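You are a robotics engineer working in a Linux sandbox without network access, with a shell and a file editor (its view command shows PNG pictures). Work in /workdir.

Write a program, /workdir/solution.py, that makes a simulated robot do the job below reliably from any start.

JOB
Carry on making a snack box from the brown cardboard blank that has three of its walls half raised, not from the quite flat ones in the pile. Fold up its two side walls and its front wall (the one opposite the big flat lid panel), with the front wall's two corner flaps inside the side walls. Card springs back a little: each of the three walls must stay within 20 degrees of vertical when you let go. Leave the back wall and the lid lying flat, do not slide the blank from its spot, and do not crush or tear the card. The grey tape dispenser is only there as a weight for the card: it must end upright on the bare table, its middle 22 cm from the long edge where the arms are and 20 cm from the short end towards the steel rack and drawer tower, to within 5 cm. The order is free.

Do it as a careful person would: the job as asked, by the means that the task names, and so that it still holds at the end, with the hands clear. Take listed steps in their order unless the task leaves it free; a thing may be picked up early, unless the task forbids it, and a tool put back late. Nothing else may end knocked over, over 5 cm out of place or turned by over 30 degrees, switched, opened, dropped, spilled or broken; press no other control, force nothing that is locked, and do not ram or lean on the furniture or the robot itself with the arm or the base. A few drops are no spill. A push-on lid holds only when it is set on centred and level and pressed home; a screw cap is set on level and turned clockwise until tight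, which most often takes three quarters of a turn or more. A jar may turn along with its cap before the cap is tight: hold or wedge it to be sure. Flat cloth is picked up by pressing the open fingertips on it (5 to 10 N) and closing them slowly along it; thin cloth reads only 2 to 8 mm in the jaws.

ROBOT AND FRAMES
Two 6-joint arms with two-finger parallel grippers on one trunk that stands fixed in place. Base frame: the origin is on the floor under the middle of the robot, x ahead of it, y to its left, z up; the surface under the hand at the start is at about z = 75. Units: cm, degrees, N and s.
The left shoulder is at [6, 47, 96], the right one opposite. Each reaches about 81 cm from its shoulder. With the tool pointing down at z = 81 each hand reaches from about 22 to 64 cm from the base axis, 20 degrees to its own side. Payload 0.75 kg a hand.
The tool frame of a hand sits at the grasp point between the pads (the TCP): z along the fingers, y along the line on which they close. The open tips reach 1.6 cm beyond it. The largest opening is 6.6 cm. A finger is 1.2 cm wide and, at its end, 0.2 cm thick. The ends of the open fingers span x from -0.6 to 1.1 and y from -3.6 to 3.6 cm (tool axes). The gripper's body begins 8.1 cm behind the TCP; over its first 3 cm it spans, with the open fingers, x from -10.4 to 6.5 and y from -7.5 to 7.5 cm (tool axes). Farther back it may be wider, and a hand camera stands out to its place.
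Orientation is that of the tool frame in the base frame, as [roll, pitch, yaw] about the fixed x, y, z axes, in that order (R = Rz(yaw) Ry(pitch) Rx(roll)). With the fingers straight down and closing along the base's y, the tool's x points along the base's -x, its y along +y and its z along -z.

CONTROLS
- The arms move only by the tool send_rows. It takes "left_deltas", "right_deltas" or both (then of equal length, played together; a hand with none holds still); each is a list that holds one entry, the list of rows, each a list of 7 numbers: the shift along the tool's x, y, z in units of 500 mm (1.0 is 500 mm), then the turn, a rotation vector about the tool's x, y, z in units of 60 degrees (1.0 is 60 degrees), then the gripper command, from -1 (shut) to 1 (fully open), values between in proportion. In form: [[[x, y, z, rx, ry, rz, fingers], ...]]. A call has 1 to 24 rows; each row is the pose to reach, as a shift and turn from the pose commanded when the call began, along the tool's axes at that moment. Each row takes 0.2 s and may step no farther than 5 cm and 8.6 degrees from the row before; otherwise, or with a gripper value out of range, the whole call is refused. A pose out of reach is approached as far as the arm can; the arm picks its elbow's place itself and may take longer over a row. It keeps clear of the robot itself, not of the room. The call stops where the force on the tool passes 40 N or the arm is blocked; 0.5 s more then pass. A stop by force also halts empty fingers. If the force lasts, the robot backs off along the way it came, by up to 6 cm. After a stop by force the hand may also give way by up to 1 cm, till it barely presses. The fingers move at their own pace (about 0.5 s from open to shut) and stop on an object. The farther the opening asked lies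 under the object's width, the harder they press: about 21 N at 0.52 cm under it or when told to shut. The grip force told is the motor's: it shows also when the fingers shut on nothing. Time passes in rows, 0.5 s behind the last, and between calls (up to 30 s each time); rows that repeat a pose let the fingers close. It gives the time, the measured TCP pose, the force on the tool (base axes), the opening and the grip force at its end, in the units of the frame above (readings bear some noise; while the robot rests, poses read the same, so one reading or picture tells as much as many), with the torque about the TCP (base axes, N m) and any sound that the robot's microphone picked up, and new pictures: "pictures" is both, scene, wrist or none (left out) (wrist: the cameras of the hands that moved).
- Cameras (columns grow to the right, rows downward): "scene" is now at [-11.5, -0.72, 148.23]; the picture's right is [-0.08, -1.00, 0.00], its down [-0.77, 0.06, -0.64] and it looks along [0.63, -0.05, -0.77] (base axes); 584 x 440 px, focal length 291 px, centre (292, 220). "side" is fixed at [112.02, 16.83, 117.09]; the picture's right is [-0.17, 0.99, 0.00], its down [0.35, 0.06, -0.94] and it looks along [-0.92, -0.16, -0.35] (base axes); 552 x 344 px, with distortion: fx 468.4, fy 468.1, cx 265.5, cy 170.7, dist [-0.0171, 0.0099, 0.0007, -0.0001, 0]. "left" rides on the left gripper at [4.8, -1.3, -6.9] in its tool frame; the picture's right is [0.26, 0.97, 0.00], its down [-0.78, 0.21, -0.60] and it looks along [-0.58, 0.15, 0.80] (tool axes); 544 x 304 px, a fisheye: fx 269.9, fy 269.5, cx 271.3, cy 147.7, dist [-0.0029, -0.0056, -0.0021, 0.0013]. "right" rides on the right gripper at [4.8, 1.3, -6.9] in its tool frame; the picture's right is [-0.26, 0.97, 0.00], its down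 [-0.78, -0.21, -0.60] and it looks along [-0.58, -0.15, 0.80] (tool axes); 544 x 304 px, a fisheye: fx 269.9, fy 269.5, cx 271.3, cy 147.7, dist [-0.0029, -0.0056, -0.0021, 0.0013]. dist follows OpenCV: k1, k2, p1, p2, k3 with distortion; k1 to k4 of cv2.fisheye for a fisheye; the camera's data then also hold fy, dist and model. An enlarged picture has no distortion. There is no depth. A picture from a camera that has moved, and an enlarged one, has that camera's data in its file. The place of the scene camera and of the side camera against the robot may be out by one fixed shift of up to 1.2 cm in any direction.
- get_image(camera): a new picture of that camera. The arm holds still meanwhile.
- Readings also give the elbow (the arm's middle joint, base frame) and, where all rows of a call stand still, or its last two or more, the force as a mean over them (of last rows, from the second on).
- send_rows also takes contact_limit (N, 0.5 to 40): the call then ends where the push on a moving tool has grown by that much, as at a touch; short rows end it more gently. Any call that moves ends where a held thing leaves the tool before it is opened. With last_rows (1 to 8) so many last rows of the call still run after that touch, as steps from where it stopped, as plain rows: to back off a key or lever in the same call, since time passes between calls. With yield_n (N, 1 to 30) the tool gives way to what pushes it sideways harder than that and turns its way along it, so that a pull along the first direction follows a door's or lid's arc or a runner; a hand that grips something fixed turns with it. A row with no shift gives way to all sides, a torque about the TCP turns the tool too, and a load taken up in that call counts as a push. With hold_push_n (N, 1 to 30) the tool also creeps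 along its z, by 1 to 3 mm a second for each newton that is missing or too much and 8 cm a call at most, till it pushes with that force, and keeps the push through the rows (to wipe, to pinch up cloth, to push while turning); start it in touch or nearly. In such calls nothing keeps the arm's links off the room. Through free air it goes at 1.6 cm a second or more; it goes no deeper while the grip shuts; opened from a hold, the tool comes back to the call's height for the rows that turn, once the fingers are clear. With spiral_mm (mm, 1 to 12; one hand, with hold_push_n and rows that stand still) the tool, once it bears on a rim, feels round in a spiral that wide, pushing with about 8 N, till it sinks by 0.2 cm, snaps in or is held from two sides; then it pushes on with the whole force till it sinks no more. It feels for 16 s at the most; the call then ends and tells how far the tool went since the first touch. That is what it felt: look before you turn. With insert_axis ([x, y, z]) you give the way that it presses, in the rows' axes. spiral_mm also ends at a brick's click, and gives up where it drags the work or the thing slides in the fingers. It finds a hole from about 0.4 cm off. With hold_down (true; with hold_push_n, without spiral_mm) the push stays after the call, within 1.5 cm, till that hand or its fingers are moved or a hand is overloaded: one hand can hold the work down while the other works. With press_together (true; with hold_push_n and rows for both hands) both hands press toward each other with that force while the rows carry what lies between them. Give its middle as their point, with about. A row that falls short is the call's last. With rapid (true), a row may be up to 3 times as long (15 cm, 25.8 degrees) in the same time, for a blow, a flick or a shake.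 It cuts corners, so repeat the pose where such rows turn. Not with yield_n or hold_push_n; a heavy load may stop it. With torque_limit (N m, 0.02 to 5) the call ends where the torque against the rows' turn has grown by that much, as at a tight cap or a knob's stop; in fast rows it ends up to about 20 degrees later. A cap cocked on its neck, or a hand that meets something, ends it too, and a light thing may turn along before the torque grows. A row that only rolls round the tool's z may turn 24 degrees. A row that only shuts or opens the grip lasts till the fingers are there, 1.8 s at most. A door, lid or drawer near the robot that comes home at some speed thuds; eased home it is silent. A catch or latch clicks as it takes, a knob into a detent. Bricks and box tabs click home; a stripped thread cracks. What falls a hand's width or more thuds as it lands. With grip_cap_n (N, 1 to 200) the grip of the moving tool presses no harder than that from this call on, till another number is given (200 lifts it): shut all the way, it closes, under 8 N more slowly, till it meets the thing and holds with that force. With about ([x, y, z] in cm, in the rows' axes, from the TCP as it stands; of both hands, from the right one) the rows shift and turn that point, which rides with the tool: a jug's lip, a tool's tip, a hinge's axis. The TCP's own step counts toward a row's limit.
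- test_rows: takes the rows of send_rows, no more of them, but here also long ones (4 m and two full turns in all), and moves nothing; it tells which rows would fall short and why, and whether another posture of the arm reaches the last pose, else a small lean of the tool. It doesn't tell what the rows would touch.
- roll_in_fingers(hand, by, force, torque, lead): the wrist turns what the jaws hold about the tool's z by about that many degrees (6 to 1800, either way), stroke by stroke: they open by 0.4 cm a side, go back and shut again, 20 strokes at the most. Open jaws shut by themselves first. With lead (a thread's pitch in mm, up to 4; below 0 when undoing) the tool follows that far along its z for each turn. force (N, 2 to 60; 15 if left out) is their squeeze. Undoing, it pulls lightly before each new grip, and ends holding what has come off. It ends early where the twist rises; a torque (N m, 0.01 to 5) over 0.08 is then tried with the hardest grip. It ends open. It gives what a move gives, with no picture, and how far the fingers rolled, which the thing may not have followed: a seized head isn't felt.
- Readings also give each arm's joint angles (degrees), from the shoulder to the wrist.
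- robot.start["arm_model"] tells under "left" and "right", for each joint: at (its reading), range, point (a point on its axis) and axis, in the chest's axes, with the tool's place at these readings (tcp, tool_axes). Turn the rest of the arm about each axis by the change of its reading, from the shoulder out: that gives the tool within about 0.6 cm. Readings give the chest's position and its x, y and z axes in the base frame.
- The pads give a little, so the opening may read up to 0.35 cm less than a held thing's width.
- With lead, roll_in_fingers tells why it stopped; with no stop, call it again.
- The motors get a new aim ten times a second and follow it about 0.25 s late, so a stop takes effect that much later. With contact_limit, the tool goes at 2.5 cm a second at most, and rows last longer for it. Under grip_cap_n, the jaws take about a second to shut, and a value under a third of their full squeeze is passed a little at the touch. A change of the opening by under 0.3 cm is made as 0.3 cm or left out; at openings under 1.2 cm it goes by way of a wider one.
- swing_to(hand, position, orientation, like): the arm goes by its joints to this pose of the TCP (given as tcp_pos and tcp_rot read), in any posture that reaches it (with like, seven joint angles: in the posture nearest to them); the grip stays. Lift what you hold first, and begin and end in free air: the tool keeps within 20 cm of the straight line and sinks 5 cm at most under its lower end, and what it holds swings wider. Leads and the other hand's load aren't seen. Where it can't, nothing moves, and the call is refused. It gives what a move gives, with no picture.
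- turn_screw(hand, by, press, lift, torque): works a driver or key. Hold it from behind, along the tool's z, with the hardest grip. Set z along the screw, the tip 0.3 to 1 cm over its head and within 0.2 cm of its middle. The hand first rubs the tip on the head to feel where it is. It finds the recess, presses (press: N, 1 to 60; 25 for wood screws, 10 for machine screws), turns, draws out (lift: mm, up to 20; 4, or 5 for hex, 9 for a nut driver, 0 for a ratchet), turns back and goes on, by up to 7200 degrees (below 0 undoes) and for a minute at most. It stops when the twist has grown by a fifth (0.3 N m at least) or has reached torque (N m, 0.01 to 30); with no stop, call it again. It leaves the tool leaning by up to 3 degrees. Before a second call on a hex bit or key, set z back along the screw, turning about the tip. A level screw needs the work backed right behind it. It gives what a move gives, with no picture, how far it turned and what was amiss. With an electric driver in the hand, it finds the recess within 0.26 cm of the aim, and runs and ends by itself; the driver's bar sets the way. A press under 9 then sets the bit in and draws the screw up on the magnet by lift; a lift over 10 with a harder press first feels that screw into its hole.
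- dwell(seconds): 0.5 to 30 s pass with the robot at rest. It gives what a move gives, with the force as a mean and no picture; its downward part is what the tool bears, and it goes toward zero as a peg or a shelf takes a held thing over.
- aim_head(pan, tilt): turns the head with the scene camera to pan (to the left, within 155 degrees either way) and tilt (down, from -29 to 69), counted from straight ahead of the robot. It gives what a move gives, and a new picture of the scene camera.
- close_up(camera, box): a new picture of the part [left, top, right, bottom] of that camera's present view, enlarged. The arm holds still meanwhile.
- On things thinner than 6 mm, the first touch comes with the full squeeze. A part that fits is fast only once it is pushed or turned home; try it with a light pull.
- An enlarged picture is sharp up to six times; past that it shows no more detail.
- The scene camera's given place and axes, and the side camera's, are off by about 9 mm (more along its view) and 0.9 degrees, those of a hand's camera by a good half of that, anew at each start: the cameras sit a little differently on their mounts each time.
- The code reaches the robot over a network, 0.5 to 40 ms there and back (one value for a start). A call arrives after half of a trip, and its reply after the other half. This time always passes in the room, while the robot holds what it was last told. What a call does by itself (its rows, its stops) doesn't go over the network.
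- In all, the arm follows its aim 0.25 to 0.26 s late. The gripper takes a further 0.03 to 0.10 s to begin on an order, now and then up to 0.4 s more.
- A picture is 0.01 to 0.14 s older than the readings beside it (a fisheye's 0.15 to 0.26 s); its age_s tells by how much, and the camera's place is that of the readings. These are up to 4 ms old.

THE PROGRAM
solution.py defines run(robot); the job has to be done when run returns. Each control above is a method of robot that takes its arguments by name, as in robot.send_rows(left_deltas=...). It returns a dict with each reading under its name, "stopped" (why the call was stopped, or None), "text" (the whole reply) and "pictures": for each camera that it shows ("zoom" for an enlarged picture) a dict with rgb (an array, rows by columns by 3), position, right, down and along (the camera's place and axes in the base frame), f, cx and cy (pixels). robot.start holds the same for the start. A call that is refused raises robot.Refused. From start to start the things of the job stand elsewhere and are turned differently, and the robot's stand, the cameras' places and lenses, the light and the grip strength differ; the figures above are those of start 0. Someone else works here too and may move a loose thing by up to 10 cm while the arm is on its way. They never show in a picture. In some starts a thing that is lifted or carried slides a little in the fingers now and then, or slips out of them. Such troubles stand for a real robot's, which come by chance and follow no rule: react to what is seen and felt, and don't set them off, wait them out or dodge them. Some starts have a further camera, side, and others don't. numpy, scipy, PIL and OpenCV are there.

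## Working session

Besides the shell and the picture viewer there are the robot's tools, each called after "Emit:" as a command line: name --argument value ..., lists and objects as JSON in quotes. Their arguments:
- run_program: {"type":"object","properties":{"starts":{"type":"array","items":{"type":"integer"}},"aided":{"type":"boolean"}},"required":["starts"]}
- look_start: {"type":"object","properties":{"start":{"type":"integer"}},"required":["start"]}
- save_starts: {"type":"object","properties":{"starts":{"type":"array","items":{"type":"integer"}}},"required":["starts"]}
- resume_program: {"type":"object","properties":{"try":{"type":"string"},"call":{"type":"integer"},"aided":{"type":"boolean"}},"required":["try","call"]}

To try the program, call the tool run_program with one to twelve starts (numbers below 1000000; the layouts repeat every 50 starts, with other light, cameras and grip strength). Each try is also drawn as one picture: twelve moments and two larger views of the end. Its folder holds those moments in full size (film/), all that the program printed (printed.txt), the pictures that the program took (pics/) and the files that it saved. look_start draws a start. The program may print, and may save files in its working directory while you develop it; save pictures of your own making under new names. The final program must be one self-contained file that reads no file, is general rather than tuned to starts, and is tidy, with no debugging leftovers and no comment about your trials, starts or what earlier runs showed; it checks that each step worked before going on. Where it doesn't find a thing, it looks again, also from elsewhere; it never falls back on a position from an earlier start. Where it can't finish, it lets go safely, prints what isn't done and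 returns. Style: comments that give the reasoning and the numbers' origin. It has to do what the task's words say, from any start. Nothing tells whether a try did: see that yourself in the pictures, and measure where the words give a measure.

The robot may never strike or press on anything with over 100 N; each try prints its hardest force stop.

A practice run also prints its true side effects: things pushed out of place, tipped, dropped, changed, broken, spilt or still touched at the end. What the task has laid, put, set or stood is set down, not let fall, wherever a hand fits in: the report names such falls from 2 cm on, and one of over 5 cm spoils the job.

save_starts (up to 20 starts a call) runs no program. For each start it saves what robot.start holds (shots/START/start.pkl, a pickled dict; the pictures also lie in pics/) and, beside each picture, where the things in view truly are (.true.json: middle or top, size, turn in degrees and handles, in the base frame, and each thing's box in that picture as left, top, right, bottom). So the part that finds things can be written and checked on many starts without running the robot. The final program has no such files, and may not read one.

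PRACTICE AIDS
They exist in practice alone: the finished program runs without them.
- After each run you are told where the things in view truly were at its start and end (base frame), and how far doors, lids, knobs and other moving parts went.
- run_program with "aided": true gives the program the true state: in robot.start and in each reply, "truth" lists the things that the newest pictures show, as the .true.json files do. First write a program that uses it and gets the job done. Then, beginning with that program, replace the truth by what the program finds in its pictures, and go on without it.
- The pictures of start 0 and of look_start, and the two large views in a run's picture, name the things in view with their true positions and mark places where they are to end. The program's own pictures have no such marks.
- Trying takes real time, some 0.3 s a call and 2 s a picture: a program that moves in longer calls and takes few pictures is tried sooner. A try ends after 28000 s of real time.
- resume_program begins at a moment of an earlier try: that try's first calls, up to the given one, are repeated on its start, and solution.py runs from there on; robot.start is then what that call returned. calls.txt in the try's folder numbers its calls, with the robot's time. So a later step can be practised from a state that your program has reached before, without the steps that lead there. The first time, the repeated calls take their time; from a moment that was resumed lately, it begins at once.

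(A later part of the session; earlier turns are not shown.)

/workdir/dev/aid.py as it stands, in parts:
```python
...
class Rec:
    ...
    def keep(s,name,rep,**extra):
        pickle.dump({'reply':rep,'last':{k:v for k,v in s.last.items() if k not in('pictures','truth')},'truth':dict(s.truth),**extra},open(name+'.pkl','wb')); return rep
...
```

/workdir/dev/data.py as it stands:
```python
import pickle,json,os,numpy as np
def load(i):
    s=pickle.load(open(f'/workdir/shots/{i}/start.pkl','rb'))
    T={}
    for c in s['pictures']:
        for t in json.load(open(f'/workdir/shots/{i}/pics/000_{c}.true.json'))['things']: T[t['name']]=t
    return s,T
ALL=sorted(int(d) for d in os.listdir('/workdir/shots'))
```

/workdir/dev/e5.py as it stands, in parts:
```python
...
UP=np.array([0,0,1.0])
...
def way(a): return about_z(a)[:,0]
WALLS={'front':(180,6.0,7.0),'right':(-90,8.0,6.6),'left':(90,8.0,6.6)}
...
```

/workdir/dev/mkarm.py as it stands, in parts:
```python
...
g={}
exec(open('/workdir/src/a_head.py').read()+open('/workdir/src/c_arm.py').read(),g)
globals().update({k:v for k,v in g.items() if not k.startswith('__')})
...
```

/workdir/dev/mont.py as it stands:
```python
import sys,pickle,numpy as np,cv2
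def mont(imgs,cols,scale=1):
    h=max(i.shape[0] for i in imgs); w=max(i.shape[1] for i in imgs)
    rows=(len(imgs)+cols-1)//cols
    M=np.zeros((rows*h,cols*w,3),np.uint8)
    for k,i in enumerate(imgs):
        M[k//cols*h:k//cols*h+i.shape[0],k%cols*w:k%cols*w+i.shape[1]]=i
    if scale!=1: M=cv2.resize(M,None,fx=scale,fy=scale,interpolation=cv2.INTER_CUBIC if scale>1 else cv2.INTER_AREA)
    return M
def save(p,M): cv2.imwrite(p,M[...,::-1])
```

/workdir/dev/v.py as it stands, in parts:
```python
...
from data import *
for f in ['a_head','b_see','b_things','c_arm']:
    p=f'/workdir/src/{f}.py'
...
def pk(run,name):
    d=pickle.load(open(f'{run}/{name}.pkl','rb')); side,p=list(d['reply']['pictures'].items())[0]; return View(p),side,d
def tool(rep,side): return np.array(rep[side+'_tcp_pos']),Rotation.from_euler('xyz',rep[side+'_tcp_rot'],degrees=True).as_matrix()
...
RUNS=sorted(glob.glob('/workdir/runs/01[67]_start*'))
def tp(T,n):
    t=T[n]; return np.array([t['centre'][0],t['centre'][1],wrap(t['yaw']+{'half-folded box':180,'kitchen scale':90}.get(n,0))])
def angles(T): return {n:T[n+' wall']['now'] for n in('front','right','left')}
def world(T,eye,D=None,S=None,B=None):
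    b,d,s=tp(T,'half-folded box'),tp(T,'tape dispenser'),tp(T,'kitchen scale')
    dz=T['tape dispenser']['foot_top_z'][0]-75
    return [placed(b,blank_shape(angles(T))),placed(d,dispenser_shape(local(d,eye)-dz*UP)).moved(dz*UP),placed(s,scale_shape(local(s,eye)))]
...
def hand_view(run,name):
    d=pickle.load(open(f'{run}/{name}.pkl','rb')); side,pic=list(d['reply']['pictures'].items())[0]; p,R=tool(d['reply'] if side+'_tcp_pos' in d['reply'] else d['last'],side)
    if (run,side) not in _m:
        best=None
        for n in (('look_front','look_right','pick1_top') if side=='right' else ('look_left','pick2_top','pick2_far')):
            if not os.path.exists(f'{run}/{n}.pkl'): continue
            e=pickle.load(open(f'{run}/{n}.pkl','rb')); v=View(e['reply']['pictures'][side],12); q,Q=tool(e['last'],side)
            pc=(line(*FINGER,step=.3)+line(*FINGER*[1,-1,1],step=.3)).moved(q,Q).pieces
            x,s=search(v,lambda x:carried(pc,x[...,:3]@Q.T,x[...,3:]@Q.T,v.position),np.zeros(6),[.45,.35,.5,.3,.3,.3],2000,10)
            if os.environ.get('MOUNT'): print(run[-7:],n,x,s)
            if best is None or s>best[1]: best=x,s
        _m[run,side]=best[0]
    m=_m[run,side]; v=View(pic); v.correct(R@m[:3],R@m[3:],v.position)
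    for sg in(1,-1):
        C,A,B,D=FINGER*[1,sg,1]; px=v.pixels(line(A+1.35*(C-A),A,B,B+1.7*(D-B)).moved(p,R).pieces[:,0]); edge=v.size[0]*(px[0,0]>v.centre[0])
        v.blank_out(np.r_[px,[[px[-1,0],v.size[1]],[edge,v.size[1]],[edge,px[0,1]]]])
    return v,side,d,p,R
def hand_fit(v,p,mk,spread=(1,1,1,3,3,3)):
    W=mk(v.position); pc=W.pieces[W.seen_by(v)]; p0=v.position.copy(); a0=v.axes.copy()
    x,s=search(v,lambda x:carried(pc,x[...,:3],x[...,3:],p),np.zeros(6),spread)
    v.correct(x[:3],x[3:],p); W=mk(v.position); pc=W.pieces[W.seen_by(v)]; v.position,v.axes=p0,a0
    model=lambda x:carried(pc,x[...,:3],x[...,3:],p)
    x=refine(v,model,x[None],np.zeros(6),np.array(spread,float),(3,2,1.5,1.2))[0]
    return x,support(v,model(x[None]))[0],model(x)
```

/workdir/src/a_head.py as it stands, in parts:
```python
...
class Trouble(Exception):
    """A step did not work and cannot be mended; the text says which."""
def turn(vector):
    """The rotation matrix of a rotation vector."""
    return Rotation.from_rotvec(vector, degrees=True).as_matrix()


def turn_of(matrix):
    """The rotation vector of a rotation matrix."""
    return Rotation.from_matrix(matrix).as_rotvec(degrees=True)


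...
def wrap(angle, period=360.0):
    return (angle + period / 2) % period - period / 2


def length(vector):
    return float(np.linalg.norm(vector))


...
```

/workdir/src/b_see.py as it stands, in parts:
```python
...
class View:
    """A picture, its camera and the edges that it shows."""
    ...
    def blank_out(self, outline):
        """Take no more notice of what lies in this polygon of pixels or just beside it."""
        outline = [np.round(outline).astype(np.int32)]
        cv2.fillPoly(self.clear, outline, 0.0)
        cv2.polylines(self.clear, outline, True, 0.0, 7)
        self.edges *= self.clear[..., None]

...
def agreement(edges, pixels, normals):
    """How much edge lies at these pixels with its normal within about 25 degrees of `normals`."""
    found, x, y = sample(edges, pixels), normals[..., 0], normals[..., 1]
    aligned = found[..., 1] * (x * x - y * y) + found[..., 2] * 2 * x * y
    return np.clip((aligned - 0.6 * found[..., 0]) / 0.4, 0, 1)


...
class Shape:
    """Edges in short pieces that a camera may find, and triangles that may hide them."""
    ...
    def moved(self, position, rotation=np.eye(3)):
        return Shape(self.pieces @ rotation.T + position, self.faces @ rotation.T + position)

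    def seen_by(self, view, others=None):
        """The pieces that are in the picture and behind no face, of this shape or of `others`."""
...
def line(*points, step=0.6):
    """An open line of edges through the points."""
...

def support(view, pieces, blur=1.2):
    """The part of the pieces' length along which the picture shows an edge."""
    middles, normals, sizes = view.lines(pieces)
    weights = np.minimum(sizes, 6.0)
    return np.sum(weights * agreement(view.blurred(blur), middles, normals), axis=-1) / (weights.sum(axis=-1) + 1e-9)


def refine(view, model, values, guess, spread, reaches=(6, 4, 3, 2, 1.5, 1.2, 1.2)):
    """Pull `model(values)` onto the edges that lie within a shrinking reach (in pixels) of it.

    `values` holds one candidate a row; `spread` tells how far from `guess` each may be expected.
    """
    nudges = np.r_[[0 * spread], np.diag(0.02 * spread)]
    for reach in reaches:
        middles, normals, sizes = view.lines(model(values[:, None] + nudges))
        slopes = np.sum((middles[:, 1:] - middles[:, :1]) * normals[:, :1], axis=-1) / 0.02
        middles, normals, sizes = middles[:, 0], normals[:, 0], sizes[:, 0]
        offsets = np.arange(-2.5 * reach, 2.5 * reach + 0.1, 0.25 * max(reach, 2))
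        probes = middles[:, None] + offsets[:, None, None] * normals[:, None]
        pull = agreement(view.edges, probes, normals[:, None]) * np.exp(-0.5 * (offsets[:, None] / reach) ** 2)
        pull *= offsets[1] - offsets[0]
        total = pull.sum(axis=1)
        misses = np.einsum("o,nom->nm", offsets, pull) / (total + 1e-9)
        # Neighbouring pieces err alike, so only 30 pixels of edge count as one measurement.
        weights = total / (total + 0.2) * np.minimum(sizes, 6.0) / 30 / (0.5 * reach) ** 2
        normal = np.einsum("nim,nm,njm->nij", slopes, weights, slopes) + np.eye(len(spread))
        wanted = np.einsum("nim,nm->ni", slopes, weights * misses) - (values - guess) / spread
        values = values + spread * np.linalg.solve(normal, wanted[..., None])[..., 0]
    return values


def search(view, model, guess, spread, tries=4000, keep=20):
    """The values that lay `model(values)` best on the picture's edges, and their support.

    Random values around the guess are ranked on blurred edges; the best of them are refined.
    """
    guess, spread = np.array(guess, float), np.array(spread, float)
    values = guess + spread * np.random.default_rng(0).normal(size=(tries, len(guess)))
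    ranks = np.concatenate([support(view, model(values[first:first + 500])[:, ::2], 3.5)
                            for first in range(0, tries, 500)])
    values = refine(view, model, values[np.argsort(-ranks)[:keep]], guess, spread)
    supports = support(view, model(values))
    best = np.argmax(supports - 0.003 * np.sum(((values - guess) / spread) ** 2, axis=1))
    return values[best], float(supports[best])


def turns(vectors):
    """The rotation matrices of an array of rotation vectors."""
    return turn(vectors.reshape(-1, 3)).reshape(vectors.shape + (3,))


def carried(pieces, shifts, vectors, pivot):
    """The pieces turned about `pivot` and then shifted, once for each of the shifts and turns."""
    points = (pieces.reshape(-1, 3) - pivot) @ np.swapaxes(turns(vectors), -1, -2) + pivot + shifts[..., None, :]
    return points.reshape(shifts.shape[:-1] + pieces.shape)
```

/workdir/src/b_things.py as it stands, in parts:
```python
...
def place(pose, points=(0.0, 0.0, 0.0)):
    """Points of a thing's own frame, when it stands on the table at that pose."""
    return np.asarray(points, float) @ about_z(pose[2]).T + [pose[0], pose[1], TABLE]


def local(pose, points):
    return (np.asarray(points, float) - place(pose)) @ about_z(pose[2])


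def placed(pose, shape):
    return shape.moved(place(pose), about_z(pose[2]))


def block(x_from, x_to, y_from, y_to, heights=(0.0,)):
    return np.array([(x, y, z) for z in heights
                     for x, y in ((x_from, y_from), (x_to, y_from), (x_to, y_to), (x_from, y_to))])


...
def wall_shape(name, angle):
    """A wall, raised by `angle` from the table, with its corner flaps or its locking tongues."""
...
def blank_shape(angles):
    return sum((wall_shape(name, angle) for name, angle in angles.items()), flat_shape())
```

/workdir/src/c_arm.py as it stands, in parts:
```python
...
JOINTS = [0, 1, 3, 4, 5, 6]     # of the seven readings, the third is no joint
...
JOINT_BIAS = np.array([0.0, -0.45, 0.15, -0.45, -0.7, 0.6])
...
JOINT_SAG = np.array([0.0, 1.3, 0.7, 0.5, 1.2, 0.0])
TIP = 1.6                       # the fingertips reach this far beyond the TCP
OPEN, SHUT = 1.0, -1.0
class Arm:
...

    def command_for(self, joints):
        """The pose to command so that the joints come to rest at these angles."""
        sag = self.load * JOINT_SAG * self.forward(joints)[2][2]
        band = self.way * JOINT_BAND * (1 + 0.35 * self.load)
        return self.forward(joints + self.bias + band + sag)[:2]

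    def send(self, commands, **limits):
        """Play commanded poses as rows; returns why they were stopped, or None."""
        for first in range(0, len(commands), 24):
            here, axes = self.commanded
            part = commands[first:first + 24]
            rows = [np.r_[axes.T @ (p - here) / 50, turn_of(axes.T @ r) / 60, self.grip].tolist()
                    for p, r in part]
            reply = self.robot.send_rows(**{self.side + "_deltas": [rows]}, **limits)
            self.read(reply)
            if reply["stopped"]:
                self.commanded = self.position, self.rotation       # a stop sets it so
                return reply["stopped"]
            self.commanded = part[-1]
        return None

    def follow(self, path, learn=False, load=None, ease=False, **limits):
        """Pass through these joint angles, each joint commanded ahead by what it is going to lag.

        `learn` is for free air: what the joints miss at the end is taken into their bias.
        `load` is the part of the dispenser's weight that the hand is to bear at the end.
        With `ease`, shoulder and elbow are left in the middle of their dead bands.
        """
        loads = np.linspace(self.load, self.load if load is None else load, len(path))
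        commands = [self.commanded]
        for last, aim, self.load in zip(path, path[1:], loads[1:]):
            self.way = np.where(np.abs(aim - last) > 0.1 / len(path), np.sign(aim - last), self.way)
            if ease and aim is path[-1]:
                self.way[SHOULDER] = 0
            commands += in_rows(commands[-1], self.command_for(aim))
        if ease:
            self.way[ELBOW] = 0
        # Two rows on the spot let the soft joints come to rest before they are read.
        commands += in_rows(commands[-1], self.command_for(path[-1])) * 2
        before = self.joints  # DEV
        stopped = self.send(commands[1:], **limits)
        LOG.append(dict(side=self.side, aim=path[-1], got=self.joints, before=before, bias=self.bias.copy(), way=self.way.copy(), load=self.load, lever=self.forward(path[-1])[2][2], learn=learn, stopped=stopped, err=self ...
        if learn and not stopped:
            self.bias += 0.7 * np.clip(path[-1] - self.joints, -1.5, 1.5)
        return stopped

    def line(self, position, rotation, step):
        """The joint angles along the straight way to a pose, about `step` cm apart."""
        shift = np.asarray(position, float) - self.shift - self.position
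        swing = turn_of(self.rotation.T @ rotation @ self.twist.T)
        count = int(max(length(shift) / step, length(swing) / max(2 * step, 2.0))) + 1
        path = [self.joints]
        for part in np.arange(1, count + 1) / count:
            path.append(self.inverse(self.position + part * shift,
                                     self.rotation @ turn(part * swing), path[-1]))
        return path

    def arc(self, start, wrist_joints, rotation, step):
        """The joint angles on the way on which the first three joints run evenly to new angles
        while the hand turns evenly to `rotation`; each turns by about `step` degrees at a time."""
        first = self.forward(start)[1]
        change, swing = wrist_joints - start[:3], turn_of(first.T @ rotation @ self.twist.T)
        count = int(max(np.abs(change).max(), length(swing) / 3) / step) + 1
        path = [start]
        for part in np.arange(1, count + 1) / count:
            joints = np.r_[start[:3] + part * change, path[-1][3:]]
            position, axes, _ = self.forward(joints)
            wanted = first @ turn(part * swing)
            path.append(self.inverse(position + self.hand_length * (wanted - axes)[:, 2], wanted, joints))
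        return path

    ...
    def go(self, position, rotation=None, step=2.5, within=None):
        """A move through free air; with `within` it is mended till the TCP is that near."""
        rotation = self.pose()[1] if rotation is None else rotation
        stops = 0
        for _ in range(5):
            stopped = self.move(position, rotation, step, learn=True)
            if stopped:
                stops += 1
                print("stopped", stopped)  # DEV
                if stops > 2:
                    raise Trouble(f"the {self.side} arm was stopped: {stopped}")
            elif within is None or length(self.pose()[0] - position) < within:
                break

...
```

```bash
cd /workdir
python3 - <<'E'
s=open('src/c_arm.py').read()
a=s.index("TIP = 1.6"); b=s.index("    def command_for")
s=s[:a]+'''# The readings are off the true joints by about this much, anew at each start.
JOINT_ERROR = np.array([1.0, 0.6, 0.9, 2.8, 1.8, 2.3])
OPEN, SHUT = 1.0, -1.0
# The outline of an open finger in the tool's axes: its back, the two corners of its tip, its pad.
FINGER = np.array([(1.48, 4.88, -1.6), (0.8, 3.37, 1.8), (-0.2, 3.33, 1.7), (-1.89, 3.78, -3.2)])


class Arm:
    """One arm, moved by poses of its tool in the frame of the scene camera's measurements.

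    The readings come from the motors and are off the true hand by a centimetre and some degrees.
    `errors` holds what the hand camera has found: an angle for each joint, and the shift
    between the robot's frame and the scene camera's.
    """

    def __init__(self, robot, side):
        self.robot, self.side = robot, side
        model, chest = robot.start["arm_model"][side], np.array(robot.start["chest position"])
        self.zero = np.array(model["at"])[JOINTS]
        self.limits = np.array(model["range"])[JOINTS]
        self.points = np.array(model["point"])[JOINTS] + chest
        self.axes = np.array([a / np.linalg.norm(a) for a in np.array(model["axis"])[JOINTS]])
        self.tool = np.array(model["tcp"]) + chest, turn(turn_of(np.array(model["tool_axes"]).T))
        self.shoulder, elbow, wrist = self.points[[1, 2, 4]]
        self.span = length(elbow - self.shoulder) + length(wrist - elbow)
        self.hand_length = length(self.tool[0] - wrist)
        self.errors, self.doubt = np.zeros(9), np.diag(np.r_[JOINT_ERROR, 1.2, 1.2, 0.4] ** 2)
        self.mount, self.mount_support = np.zeros(6), 0.0
        self.bias, self.way = JOINT_BIAS.copy(), np.zeros(6)
        self.load = 0.0             # the part of the dispenser's weight that the hand bears
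        self.grip = OPEN
        self.read(robot.start)
        self.commanded = self.as_read(self.joints + self.bias)[:2]

    def read(self, reply):
        side = self.side
        self.reading = (np.array(reply[side + "_tcp_pos"]),
                        Rotation.from_euler("xyz", reply[side + "_tcp_rot"], degrees=True).as_matrix())
        self.gap = reply[side + "_finger_gap"]
        # The pose is told more finely than the joint angles are.
        self.joints = self.inverse(*self.reading, np.array(reply[side + "_joint angles"])[JOINTS], self.as_read)

    def as_read(self, joints):
        """The tool's position, axes and Jacobian at these joint angles, as the robot reckons them."""
        rotation, offset, axes, points = np.eye(3), np.zeros(3), [], []
        for axis, point, angle in zip(self.axes, self.points, joints - self.zero):
            axes.append(rotation @ axis)
            points.append(rotation @ point + offset)
            step = turn(axis * angle)
            offset = offset + rotation @ (point - step @ point)
            rotation = rotation @ step
        position = rotation @ self.tool[0] + offset
        jacobian = np.vstack([np.radians(np.cross(axes, position - np.array(points)).T),
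                              np.transpose(axes)])
        return position, rotation @ self.tool[1], jacobian

    def forward(self, joints):
        """The same, as they truly are."""
        position, rotation, jacobian = self.as_read(joints + self.errors[:6])
        return position + self.errors[6:], rotation, jacobian

    def pose(self):
        return self.forward(self.joints)[:2]

    def wrist(self, joints):
        position, rotation, _ = self.forward(joints)
        return position - self.hand_length * rotation[:, 2]

    def inverse(self, position, rotation, joints, forward=None):
        """The joint angles near `joints` for a pose; a little damping keeps a stretched arm tame."""
        for _ in range(30):
            here, axes, jacobian = (forward or self.forward)(joints)
            miss = np.r_[position - here, turn_of(rotation @ axes.T)]
            step = np.linalg.solve(jacobian.T @ jacobian + 1e-5 * np.eye(6), jacobian.T @ miss)
            joints = joints + step * min(1.0, 15.0 / (np.abs(step).max() + 1e-9))
            joints = np.clip(joints, *self.limits.T)
            if np.abs(step).max() < 1e-3:
                break
        return joints

    def slack(self, position, rotation):
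        """How far the wrist stays inside the reach of the stretched arm at this pose."""
        return self.span - length(position - self.hand_length * rotation[:, 2] - self.errors[6:] - self.shoulder)

    def expected_miss(self):
        """How the tool's pose depends on `errors`, and the covariance of what a picture will tell of it."""
        slopes = np.c_[self.forward(self.joints)[2], np.eye(6, 3)]
        return slopes, slopes @ self.doubt @ slopes.T + np.diag([0.1] * 3 + [0.3] * 3) ** 2

    def correct(self, miss):
        """Take in by how much the hand was seen to be shifted and turned (a Kalman filter's step)."""
        slopes, covariance = self.expected_miss()
        gain = self.doubt @ slopes.T @ np.linalg.inv(covariance)
        self.errors = self.errors + gain @ miss
        # The errors change a little with posture and load, so the newest picture is to count most.
        self.doubt = self.doubt - gain @ slopes @ self.doubt + np.diag([0.1] * 3 + [0.3] * 3 + [0.1] * 3) ** 2

    def view(self):
        """A picture of the hand camera without the open fingers, placed where the hand truly is.

        The camera sits some 0.5 cm off its mount; the fingers' own outline in it tells by how much.
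        """
        reply = self.robot.get_image(camera=self.side)
        self.robot.keep(f"hand{self.robot.count()}", reply, errors=self.errors.copy())  # DEV
        picture, (position, rotation) = reply["pictures"][self.side], self.reading
        view, bold = View(picture), View(picture, faint=12.0)
        outline = (line(*FINGER, step=0.3) + line(*FINGER * [1, -1, 1], step=0.3)).moved(position, rotation)
        mount, found = search(bold, lambda v: carried(outline.pieces, v[..., :3] @ rotation.T, v[..., 3:] @ rotation.T,
                                                      view.position), [0.45, 0.35, 0.5, 0.3, 0.3, 0.3], 2000)
        if found > self.mount_support:
            self.mount, self.mount_support = mount, found
        view.correct(rotation @ self.mount[:3], rotation @ self.mount[3:], view.position)
        for back, *tip, pad in (FINGER, FINGER * [1, -1, 1]):
            edge = line(tip[0] + 1.35 * (back - tip[0]), *tip, tip[1] + 1.7 * (pad - tip[1]))
            edge = view.pixels(edge.moved(position, rotation).pieces[:, 0])
            border, bottom = view.size[0] * (edge[0, 0] > view.centre[0]), view.size[1]
            view.blank_out(np.r_[edge, [(edge[-1, 0], bottom), (border, bottom), (border, edge[0, 1])]])
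        truly, axes = self.pose()
        view.correct(position - truly, turn_of(rotation @ axes.T), truly)
        return view

'''+s[b:]
s=s.replace("""        sag = self.load * JOINT_SAG * self.forward(joints)[2][2]""","""        sag = self.load * JOINT_SAG * self.as_read(joints)[2][2]""")
s=s.replace("return self.forward(joints + self.bias + band + sag)[:2]","return self.as_read(joints + self.bias + band + sag)[:2]")
s=s.replace("self.commanded = self.position, self.rotation       # a stop sets it so","self.commanded = self.reading       # a stop sets it so")
a=s.index("        before = self.joints  # DEV"); b=s.index("        if learn and not stopped")
s=s[:a]+"""        stopped = self.send(commands[1:], **limits)
        self.robot.moved(self, path, stopped)  # DEV
"""+s[b:]
a=s.index("        shift = np.asarray(position, float) - self.shift"); b=s.index("        return path\n\n    def arc")
s=s[:a]+'''        here, axes = self.pose()
        shift, swing = position - here, turn_of(axes.T @ rotation)
        count = int(max(length(shift) / step, length(swing) / max(2 * step, 2.0))) + 1
        path = [self.joints]
        for part in np.arange(1, count + 1) / count:
            path.append(self.inverse(here + part * shift, axes @ turn(part * swing), path[-1]))
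'''+s[b:]
s=s.replace("turn_of(first.T @ rotation @ self.twist.T)","turn_of(first.T @ rotation)")
s=s.replace("""            position, axes, _ = self.forward(joints)
            wanted = first @ turn(part * swing)
            path.append(self.inverse(position + self.hand_length * (wanted - axes)[:, 2], wanted, joints))""","""            wanted = first @ turn(part * swing)
            path.append(self.inverse(self.wrist(joints) + self.hand_length * wanted[:, 2], wanted, joints))""")
s=s.replace('                print("stopped", stopped)  # DEV\n','')
open('src/c_arm.py','w').write(s)

s=open('src/b_see.py').read()
s=s.replace("def refine(view, model, values, guess, spread, reaches=(6, 4, 3, 2, 1.5, 1.2, 1.2)):","def refine(view, model, values, spread, reaches):")
s=s.replace("`spread` tells how far from `guess` each may be expected","`spread` tells how far from zero each may be expected").replace("- (values - guess) / spread","- values / spread")
a=s.index("def search("); b=s.index("def turns(")
s=s[:a]+'''def search(view, model, spread, tries=4000):
    """The values that lay `model(values)` best on the picture's edges, and their support.

    Random values of that spread are ranked on blurred edges; the best twenty are refined.
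    """
    spread = np.array(spread, float)
    values = spread * np.random.default_rng(0).normal(size=(tries, len(spread)))
    blurred = view.blurred(3.5)
    ranks = np.concatenate([support(view, model(values[first:first + 500])[:, ::2], blurred)
                            for first in range(0, tries, 500)])
    values = refine(view, model, values[np.argsort(-ranks)[:20]], spread, (6, 4, 3, 2, 1.5, 1.2, 1.2))
    supports = support(view, model(values))
    best = np.argmax(supports - 0.003 * np.sum((values / spread) ** 2, axis=1))
    return values[best], float(supports[best])


'''+s[b:]
s=s.replace("def support(view, pieces, blur=1.2):","def support(view, pieces, edges=None):").replace("    return np.sum(weights * agreement(view.blurred(blur), middles, normals), axis=-1) / (weights.sum(axis=-1) + 1e-9)",
"    found = agreement(view.blurred(1.2) if edges is None else edges, middles, normals)\n    return np.sum(weights * found, axis=-1) / (weights.sum(axis=-1) + 1e-9)")
open('src/b_see.py','w').write(s)
s=open('dev/v.py').read()
s=s.replace("np.zeros(6),[.45","[.45").replace(",2000,10)",",2000)").replace("np.zeros(6),spread)","spread)").replace("x[None],np.zeros(6),","x[None],").replace("'c_arm']","'c_arm','d_scene']")
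open('dev/v.py','w').write(s)
E
cat > src/d_scene.py <<'E'


# ---------------------------------------------------------------- finding the things

# A thing that is where it is fitted has half of its edges in the picture or more, and a wrong fit
# a third or less.
FOUND = 0.4
HEAD_AIMS = (3.0, 52.0), (-10.0, 47.0), (16.0, 57.0)        # pan and tilt; the first shows all the work
# The box round each thing, for enlarging it.
ROOM = {"blank": block(-11, 31, -14, 14, (0, 5)), "dispenser": block(-8, 8, -4, 4, (0, 7)),
        "scale": block(-12, 12, -10, 10, (0, 2)), "table": block(-2, 40, -40, 2)}


class Scene:
    """Where the things are, as last seen by the scene camera with both arms out of its way."""

    def __init__(self, robot):
        self.robot = robot
        self.poses = {}
        self.angles = dict.fromkeys(WALLS, HALF_RAISED)
        self.aim, self.overview = None, None
        self.levelling = np.zeros(3), np.zeros(3), np.zeros(3)

    def shape(self, name, pose, eye):
        if name == "blank":
            return placed(pose, blank_shape(self.angles))
        if name == "table":     # about the corner between the arms' long edge and the short end on their left
            return placed(pose, line((50, 0, 0), (0, 0, 0), (0, -60, 0)))
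        return placed(pose, (scale_shape if name == "scale" else dispenser_shape)(local(pose, eye)))

    def shapes(self, eye, without=None):
        return sum((self.shape(name, pose, eye) for name, pose in self.poses.items() if name != without), Shape())

    def pieces(self, view, name, pose):
        shape = self.shape(name, pose, view.position)
        return shape.pieces[shape.seen_by(view, self.shapes(view.position, without=name))]

    def enlarged(self, name, pose, margin=0.0, aim=HEAD_AIMS[0]):
        """An enlarged picture of the place of a thing and `margin` cm round it."""
        if aim != self.aim:
            self.aim, self.overview = aim, View(self.robot.aim_head(pan=aim[0], tilt=aim[1])["pictures"]["scene"])
        points = place(pose, ROOM[name])[:, None] + block(-margin, margin, -margin, margin)
        pixels = np.clip(self.overview.pixels(points.reshape(-1, 3)), 10, self.overview.size - 10)
        box = np.r_[pixels.min(axis=0) - 10, pixels.max(axis=0) + 10].astype(int).tolist()
        reply = self.robot.close_up(camera="scene", box=box)
        self.robot.keep(f"zoom{self.robot.count()}_{name}", reply)  # DEV
        # The table's rim is a bold edge, with fainter ones just under it.
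        view = View(reply["pictures"]["zoom"], faint=20.0 if name == "table" else 2.0)
        view.correct(*self.levelling)
        return view

    def fit(self, view, name, pose, spread, tries=4000):
        """The pose of a thing near `pose`, and its support."""
        pieces = self.pieces(view, name, pose)
        if len(pieces) < 30:
            return pose, 0.0
        change, found = search(view, lambda v: carried(pieces, v * [1, 1, 0], v * UP, place(pose)), spread, tries)
        return pose + change, found

    def find(self, name, guess=None, distance=2.0):
        """Find a thing about `distance` from where it is guessed or was last seen. If it is not there,
        look ever farther round and at all headings, with the head turned other ways."""
        guess = np.array(self.poses[name] if guess is None else guess, float)
        for look, aim in enumerate(HEAD_AIMS[:1] + HEAD_AIMS):
            spread = distance + 4.0 * look
            view = self.enlarged(name, guess, 2 * spread, aim)
            headings = ([0], [0, -25, 25], range(0, 360, 30), range(0, 360, 30))[look]
            fits = [self.fit(view, name, guess + heading * UP, [spread, spread, 8.0], int(2000 + 150 * spread ** 2))
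                    for heading in headings]
            pose, found = max(fits, key=lambda fit: fit[1])
            view = self.enlarged(name, pose, aim=aim)
            pose, found = self.fit(view, name, pose, [0.4, 0.4, 1.5], 500)
            self.robot.found(name, pose, found, look)  # DEV
            if found > FOUND:
                self.poses[name] = np.r_[pose[:2], wrap(pose[2])]
                return view
        raise Trouble(f"the {name} was not found")

    def level(self, view):
        """The camera's given place is off by 1 to 2 cm and a degree, which would stretch all distances
        by some 2 percent. The blank's known size tells the true height and tilt."""
        pose = self.poses["blank"]
        pieces = self.pieces(view, "blank", pose)
        change, _ = search(view, lambda v: carried(pieces, v[..., :3], v[..., 3:], place(pose)),
                           [1.0, 1.0, 1.2, 0.6, 0.6, 0.6])
        self.levelling = change[:3], change[3:], place(pose)

    def measure_walls(self):
        """Find the blank again, and the angle of each wall that explains most of the picture's edges."""
        view = self.find("blank", distance=0.7)
        pose = self.poses["blank"]
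        for name in WALLS:
            rest = placed(pose, blank_shape({other: self.angles[other] for other in WALLS if other != name}))
            if "dispenser" in self.poses:
                rest += self.shape("dispenser", self.poses["dispenser"], view.position)
            rest = Shape(rest.pieces[rest.seen_by(view)], rest.faces)
            angles, scores = np.arange(45.0, 100.0), []
            for angle in angles:
                wall = placed(pose, wall_shape(name, angle))
                shown = Shape(rest.pieces).seen_by(view, wall), wall.seen_by(view, rest)
                scores.append(explained(view, np.r_[rest.pieces[shown[0]], wall.pieces[shown[1]]]))
            self.angles[name] = float(angles[np.argmax(np.convolve(scores - np.min(scores), [1, 2, 1], "same"))])

    def sight(self, arm, name):
        """Learn from the hand camera where the hand truly is among the things.

        Returns False, and learns nothing, if the named thing is no longer where it was seen.
        """
        view, pivot = arm.view(), arm.pose()[0]
        spread = 1.3 * np.sqrt(np.diag(arm.expected_miss()[1]))
        miss = np.zeros(6)
        for tries in (int(1000 + 3000 * spread[:3].mean()), 500):      # the second time it is known what hides what
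            shapes = self.shapes(view.position, without="table")
            pieces = shapes.pieces[shapes.seen_by(view)]
            change, found = search(view, lambda v: carried(pieces, v[..., :3], v[..., 3:], pivot), spread, tries)
            view.correct(change[:3], change[3:], pivot)
            miss, pivot, spread = miss - change, pivot - change[:3], np.array([0.3] * 3 + [1.0] * 3)
        pieces = self.pieces(view, name, self.poses[name])
        there = float(support(view, pieces[None])[0]) if len(pieces) else 0.0
        self.robot.sighted(arm, name, miss, found, there, view, shapes)  # DEV
        if min(found, there) < FOUND - 0.05:
            return False
        arm.correct(miss)
        return True


def explained(view, pieces):
    """The picture's edges that lie on the pieces, less a share for each pixel that these cover.

    Drawing them makes sure that a wall seen edge-on does not count one line twice.
    """
    drawn = np.zeros(view.size[::-1], np.uint8)
    cv2.polylines(drawn, np.round(16 * view.pixels(pieces)).astype(np.int32), False, 1, 2, shift=4)
    return float(np.sum(view.edges[drawn > 0, 0] - 0.1))
E
cat > /tmp/a.py <<'E'
exec(open('/workdir/dev/v.py').read())
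class Fake:
    def __init__(s,run): s.run=run
    def found(s,name,pose,f,look): s.log+=f' {name[:2]}{look}:{f:.2f}'
def use(sc,wide,tight):
    def enl(name,pose,margin=0,aim=None):
        d=pickle.load(open(f'{sc.robot.run}/{wide if margin>1.5 else tight}.pkl','rb')); sc.T=d['truth']
        v=View(d['reply']['pictures']['zoom'],faint=20. if name=='table' else 2.); v.correct(*sc.levelling); return v
    sc.enlarged=enl
for run in RUNS[int(sys.argv[1])::2]:
    t0=time.time(); sc=Scene(Fake(run)); sc.robot.log=''; o=run[-7:]
    try:
        use(sc,'wide0','blank0'); v=sc.find('blank',[50,-8,0],6); sc.level(v); sc.find('blank',distance=.7); B=sc.poses['blank']; off=B-tp(sc.T,'half-folded box')
        def err(n,tn):
            t=tp(sc.T,tn); p=sc.poses[n]; return np.r_[local(B,place(p))[:2]-local(B0,place(t))[:2],wrap(p[2]-B[2]-t[2])].round(1)
        B0=tp(sc.T,'half-folded box'); use(sc,'blank0','blank0'); sc.find('dispenser',np.r_[place(B,[5,1,0])[:2],B[2]],3); o+=f" off {off.round(1)} D {err('dispenser','tape dispenser')}"
        use(sc,'wide0','table0'); sc.find('table',[28,35,0],6); C=sc.poses['table']; G=place(C,[22,-20,0]); o+=f" G {(local(B,G)[:2]-[-3,26]).round(1)}"
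        sc.find('scale',[G[0]+7,G[1]+5,0],6); o+=f" S {err('scale','kitchen scale')}\n     "
        for n in('blank0','blank_front','blank_right','blank_left','blank3'):
            if not os.path.exists(f'{run}/{n}.pkl'): continue
            if n=='blank3': use(sc,'wide1','disp1'); sc.find('dispenser',np.r_[place(B,[-16,19,0])[:2],90],3); o+=f" D1 {err('dispenser','tape dispenser')}"; use(sc,'table3','disp3'); sc.find('dispenser',tp(pk(run,'disp3')[2]['truth'],'tape dispenser')+off+[1,1,5],2); o+=f" D3 {err('dispenser','tape dispenser')}"; use(sc,'table3','table3'); sc.find('scale');o+=f" S3 {err('scale','kitchen scale')}"
            use(sc,n,n); sc.measure_walls(); A=angles(sc.T); o+=' '+str([round(sc.angles[k]-A[k]) for k in A]).replace(' ','')
    except Trouble as e: o+=' '+str(e)
    print(o,'\n     ',sc.robot.log,'%.0fs'%(time.time()-t0),flush=True)
E
export OMP_NUM_THREADS=1 OPENBLAS_NUM_THREADS=1; python3 /tmp/a.py 0 > /tmp/o0 2>&1 & python3 /tmp/a.py 1 > /tmp/o1 2>&1; wait; cat /tmp/o0 /tmp/o1
```

```text
start24 off [ 0.6 -0.7  1.1] D [ 0.1 -0.  -0.2] G [-0.5 -0.2] S [-0.1 -0.1  0.2]
      [0,0,0] [0,0,0] [0,0,0] [0,1,0] D1 [0.1 0.  0. ] D3 [-0.   0.  -0.3] S3 [-0.2 -0.2 -0.6] [0,1,0] 
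       bl0:0.59 bl0:0.68 di0:0.59 ta0:0.77 sc0:0.74 bl0:0.71 bl0:0.64 bl0:0.61 bl0:0.59 di0:0.69 di0:0.66 sc0:0.73 bl0:0.62 16s
start12 off [-0.2 -0.7 -0.4] D [-0.  -0.  -0.1] G [-0.5 -0.1] S [-0.1 -0.   0.1]
      [-1,0,0] [0,0,0] [0,0,0] [0,0,0] D1 [0.1 0.1 0.1] D3 [-0.   0.1 -0.4] S3 [-0.1 -0.   0.1] [0,1,0] 
       bl0:0.48 bl0:0.69 di0:0.60 ta0:0.76 sc0:0.73 bl0:0.71 bl0:0.67 bl0:0.62 bl0:0.62 di0:0.67 di0:0.64 sc0:0.70 bl0:0.70 15s
start16 the blank was not found 
       bl0:0.33 bl1:0.34 bl2:0.34 bl3:0.34 171s
start30 off [-1.9 -0.4  0.2] D [ 0.  -0.  -0.1] G [-0.5 -0.1] S [-0.2 -0.1  0.2]
      [0,0,0] [0,0,0] [0,1,0] [1,1,0] D1 [-0.   0.1 -0.4] D3 [ 0.   0.1 -0.4] S3 [-0.1 -0.   0.2] [0,0,0] 
       bl0:0.63 bl0:0.72 di0:0.61 ta0:0.71 sc0:0.74 bl0:0.74 bl0:0.68 bl0:0.62 bl0:0.62 di0:0.66 di0:0.60 sc0:0.73 bl0:0.60 15s
_start4 off [-2.3  0.2 -0.1] D [ 0.  -0.  -0.2] G [-0.5 -0.1] S [-0.1 -0.1  0.1]
      [-1,0,0] [0,0,0] [0,0,0] [1,0,0] D1 [ 0.1  0.1 -0.2] D3 [ 0.1  0.1 -0.6] S3 [-0.  -0.1  0.4] [1,0,0] 
       bl0:0.55 bl0:0.68 di0:0.58 ta0:0.74 sc0:0.74 bl0:0.70 bl0:0.66 bl0:0.61 bl0:0.59 di0:0.68 di0:0.67 sc0:0.74 bl0:0.58 15s
_start5 off [-1.3 -2.7 -1.1] D [ 0. -0. -0.] G [-0.5 -0.1] S [-0.2 -0.   0.1]
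      [0,0,0] [0,0,0] [0,0,0] [1,0,-16] D1 [ 0.   0.1 -0.4] D3 [ 0.  -0.   0.3] S3 [-0.2 -0.1 -0.3] [0,1,0] 
       bl0:0.62 bl0:0.68 di0:0.62 ta0:0.77 sc0:0.75 bl0:0.70 bl0:0.62 bl0:0.57 bl0:0.55 di0:0.67 di0:0.63 sc0:0.76 bl0:0.54 16s
start25 off [-0.1  1.1  1. ] D [ 0.  -0.  -0.2] G [-0.5 -0.1] S [-0.1 -0.   0.2]
      [-1,0,0] [0,0,0] [0,0,0] [0,0,0] 
       bl0:0.53 bl0:0.67 di0:0.57 ta0:0.75 sc0:0.72 bl0:0.70 bl0:0.64 bl0:0.58 bl0:0.60 14s
start13 off [-0.4  2.5  0.1] D [ 0. -0.  0.] G [-0.5 -0.1] S [-0.1 -0.1  0. ]
      [0,0,0] [0,0,0] [0,1,0] [0,0,0] 
       bl0:0.64 bl0:0.68 di0:0.56 ta0:0.62 sc0:0.72 bl0:0.71 bl0:0.62 bl0:0.59 bl0:0.59 13s
_start2 off [2.  0.4 0.1] D [ 0.   0.  -0.1] G [-0.5 -0.1] S [-0.1 -0.1  0.2]
      [0,0,0] [0,0,0] [0,0,0] [0,1,0] D1 [0.  0.1 0.2] D3 [ 0.  -0.  -0.4] S3 [-0.1 -0.1  0.2] [0,1,0] 
       bl0:0.48 bl0:0.67 di0:0.63 ta0:0.75 sc0:0.74 bl0:0.69 bl0:0.64 bl0:0.57 bl0:0.56 di0:0.68 di0:0.67 sc0:0.77 bl0:0.59 15s
start35 off [-0.7  2.6  0. ] D [ 0.1 -0.  -0.1] G [-0.5 -0.1] S [-0.2 -0.1  0.2]
      [0,0,0] [0,0,0] [0,0,0] [1,0,0] D1 [ 0.  -0.   0.2] D3 [ 0.1  0.  -0. ] S3 [-0.1 -0.1  0.3] [0,1,-1] 
       bl0:0.51 bl0:0.68 di0:0.58 ta0:0.74 sc0:0.72 bl0:0.71 bl0:0.63 bl0:0.57 bl0:0.53 di0:0.64 di0:0.60 sc0:0.68 bl0:0.59 14s
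start41 off [ 0.4 -1.4 -1.3] D [ 0.  -0.  -0.2] G [-0.5 -0.1] S [-0.1 -0.1  0.3]
      [0,0,0] [-1,0,0] [0,0,0] [0,0,0] D1 [ 0.  -0.  -0.1] D3 [-0.   0.  -0.4] S3 [-0.1 -0.1  0.4] [0,1,0] 
       bl0:0.59 bl0:0.68 di0:0.62 ta0:0.74 sc0:0.74 bl0:0.70 bl0:0.62 bl0:0.59 bl0:0.60 di0:0.66 di0:0.62 sc0:0.76 bl0:0.66 16s
_start8 off [-0.2 -1.1 -0.7] D [ 0.1 -0.  -0. ] G [-0.5 -0.1] S [-0.2 -0.1  0.1]
      [0,0,0] [0,0,0] [0,0,0] [0,0,0] 
       bl0:0.66 bl0:0.69 di0:0.64 ta0:0.70 sc0:0.73 bl0:0.72 bl0:0.63 bl0:0.63 bl0:0.63 13s
```

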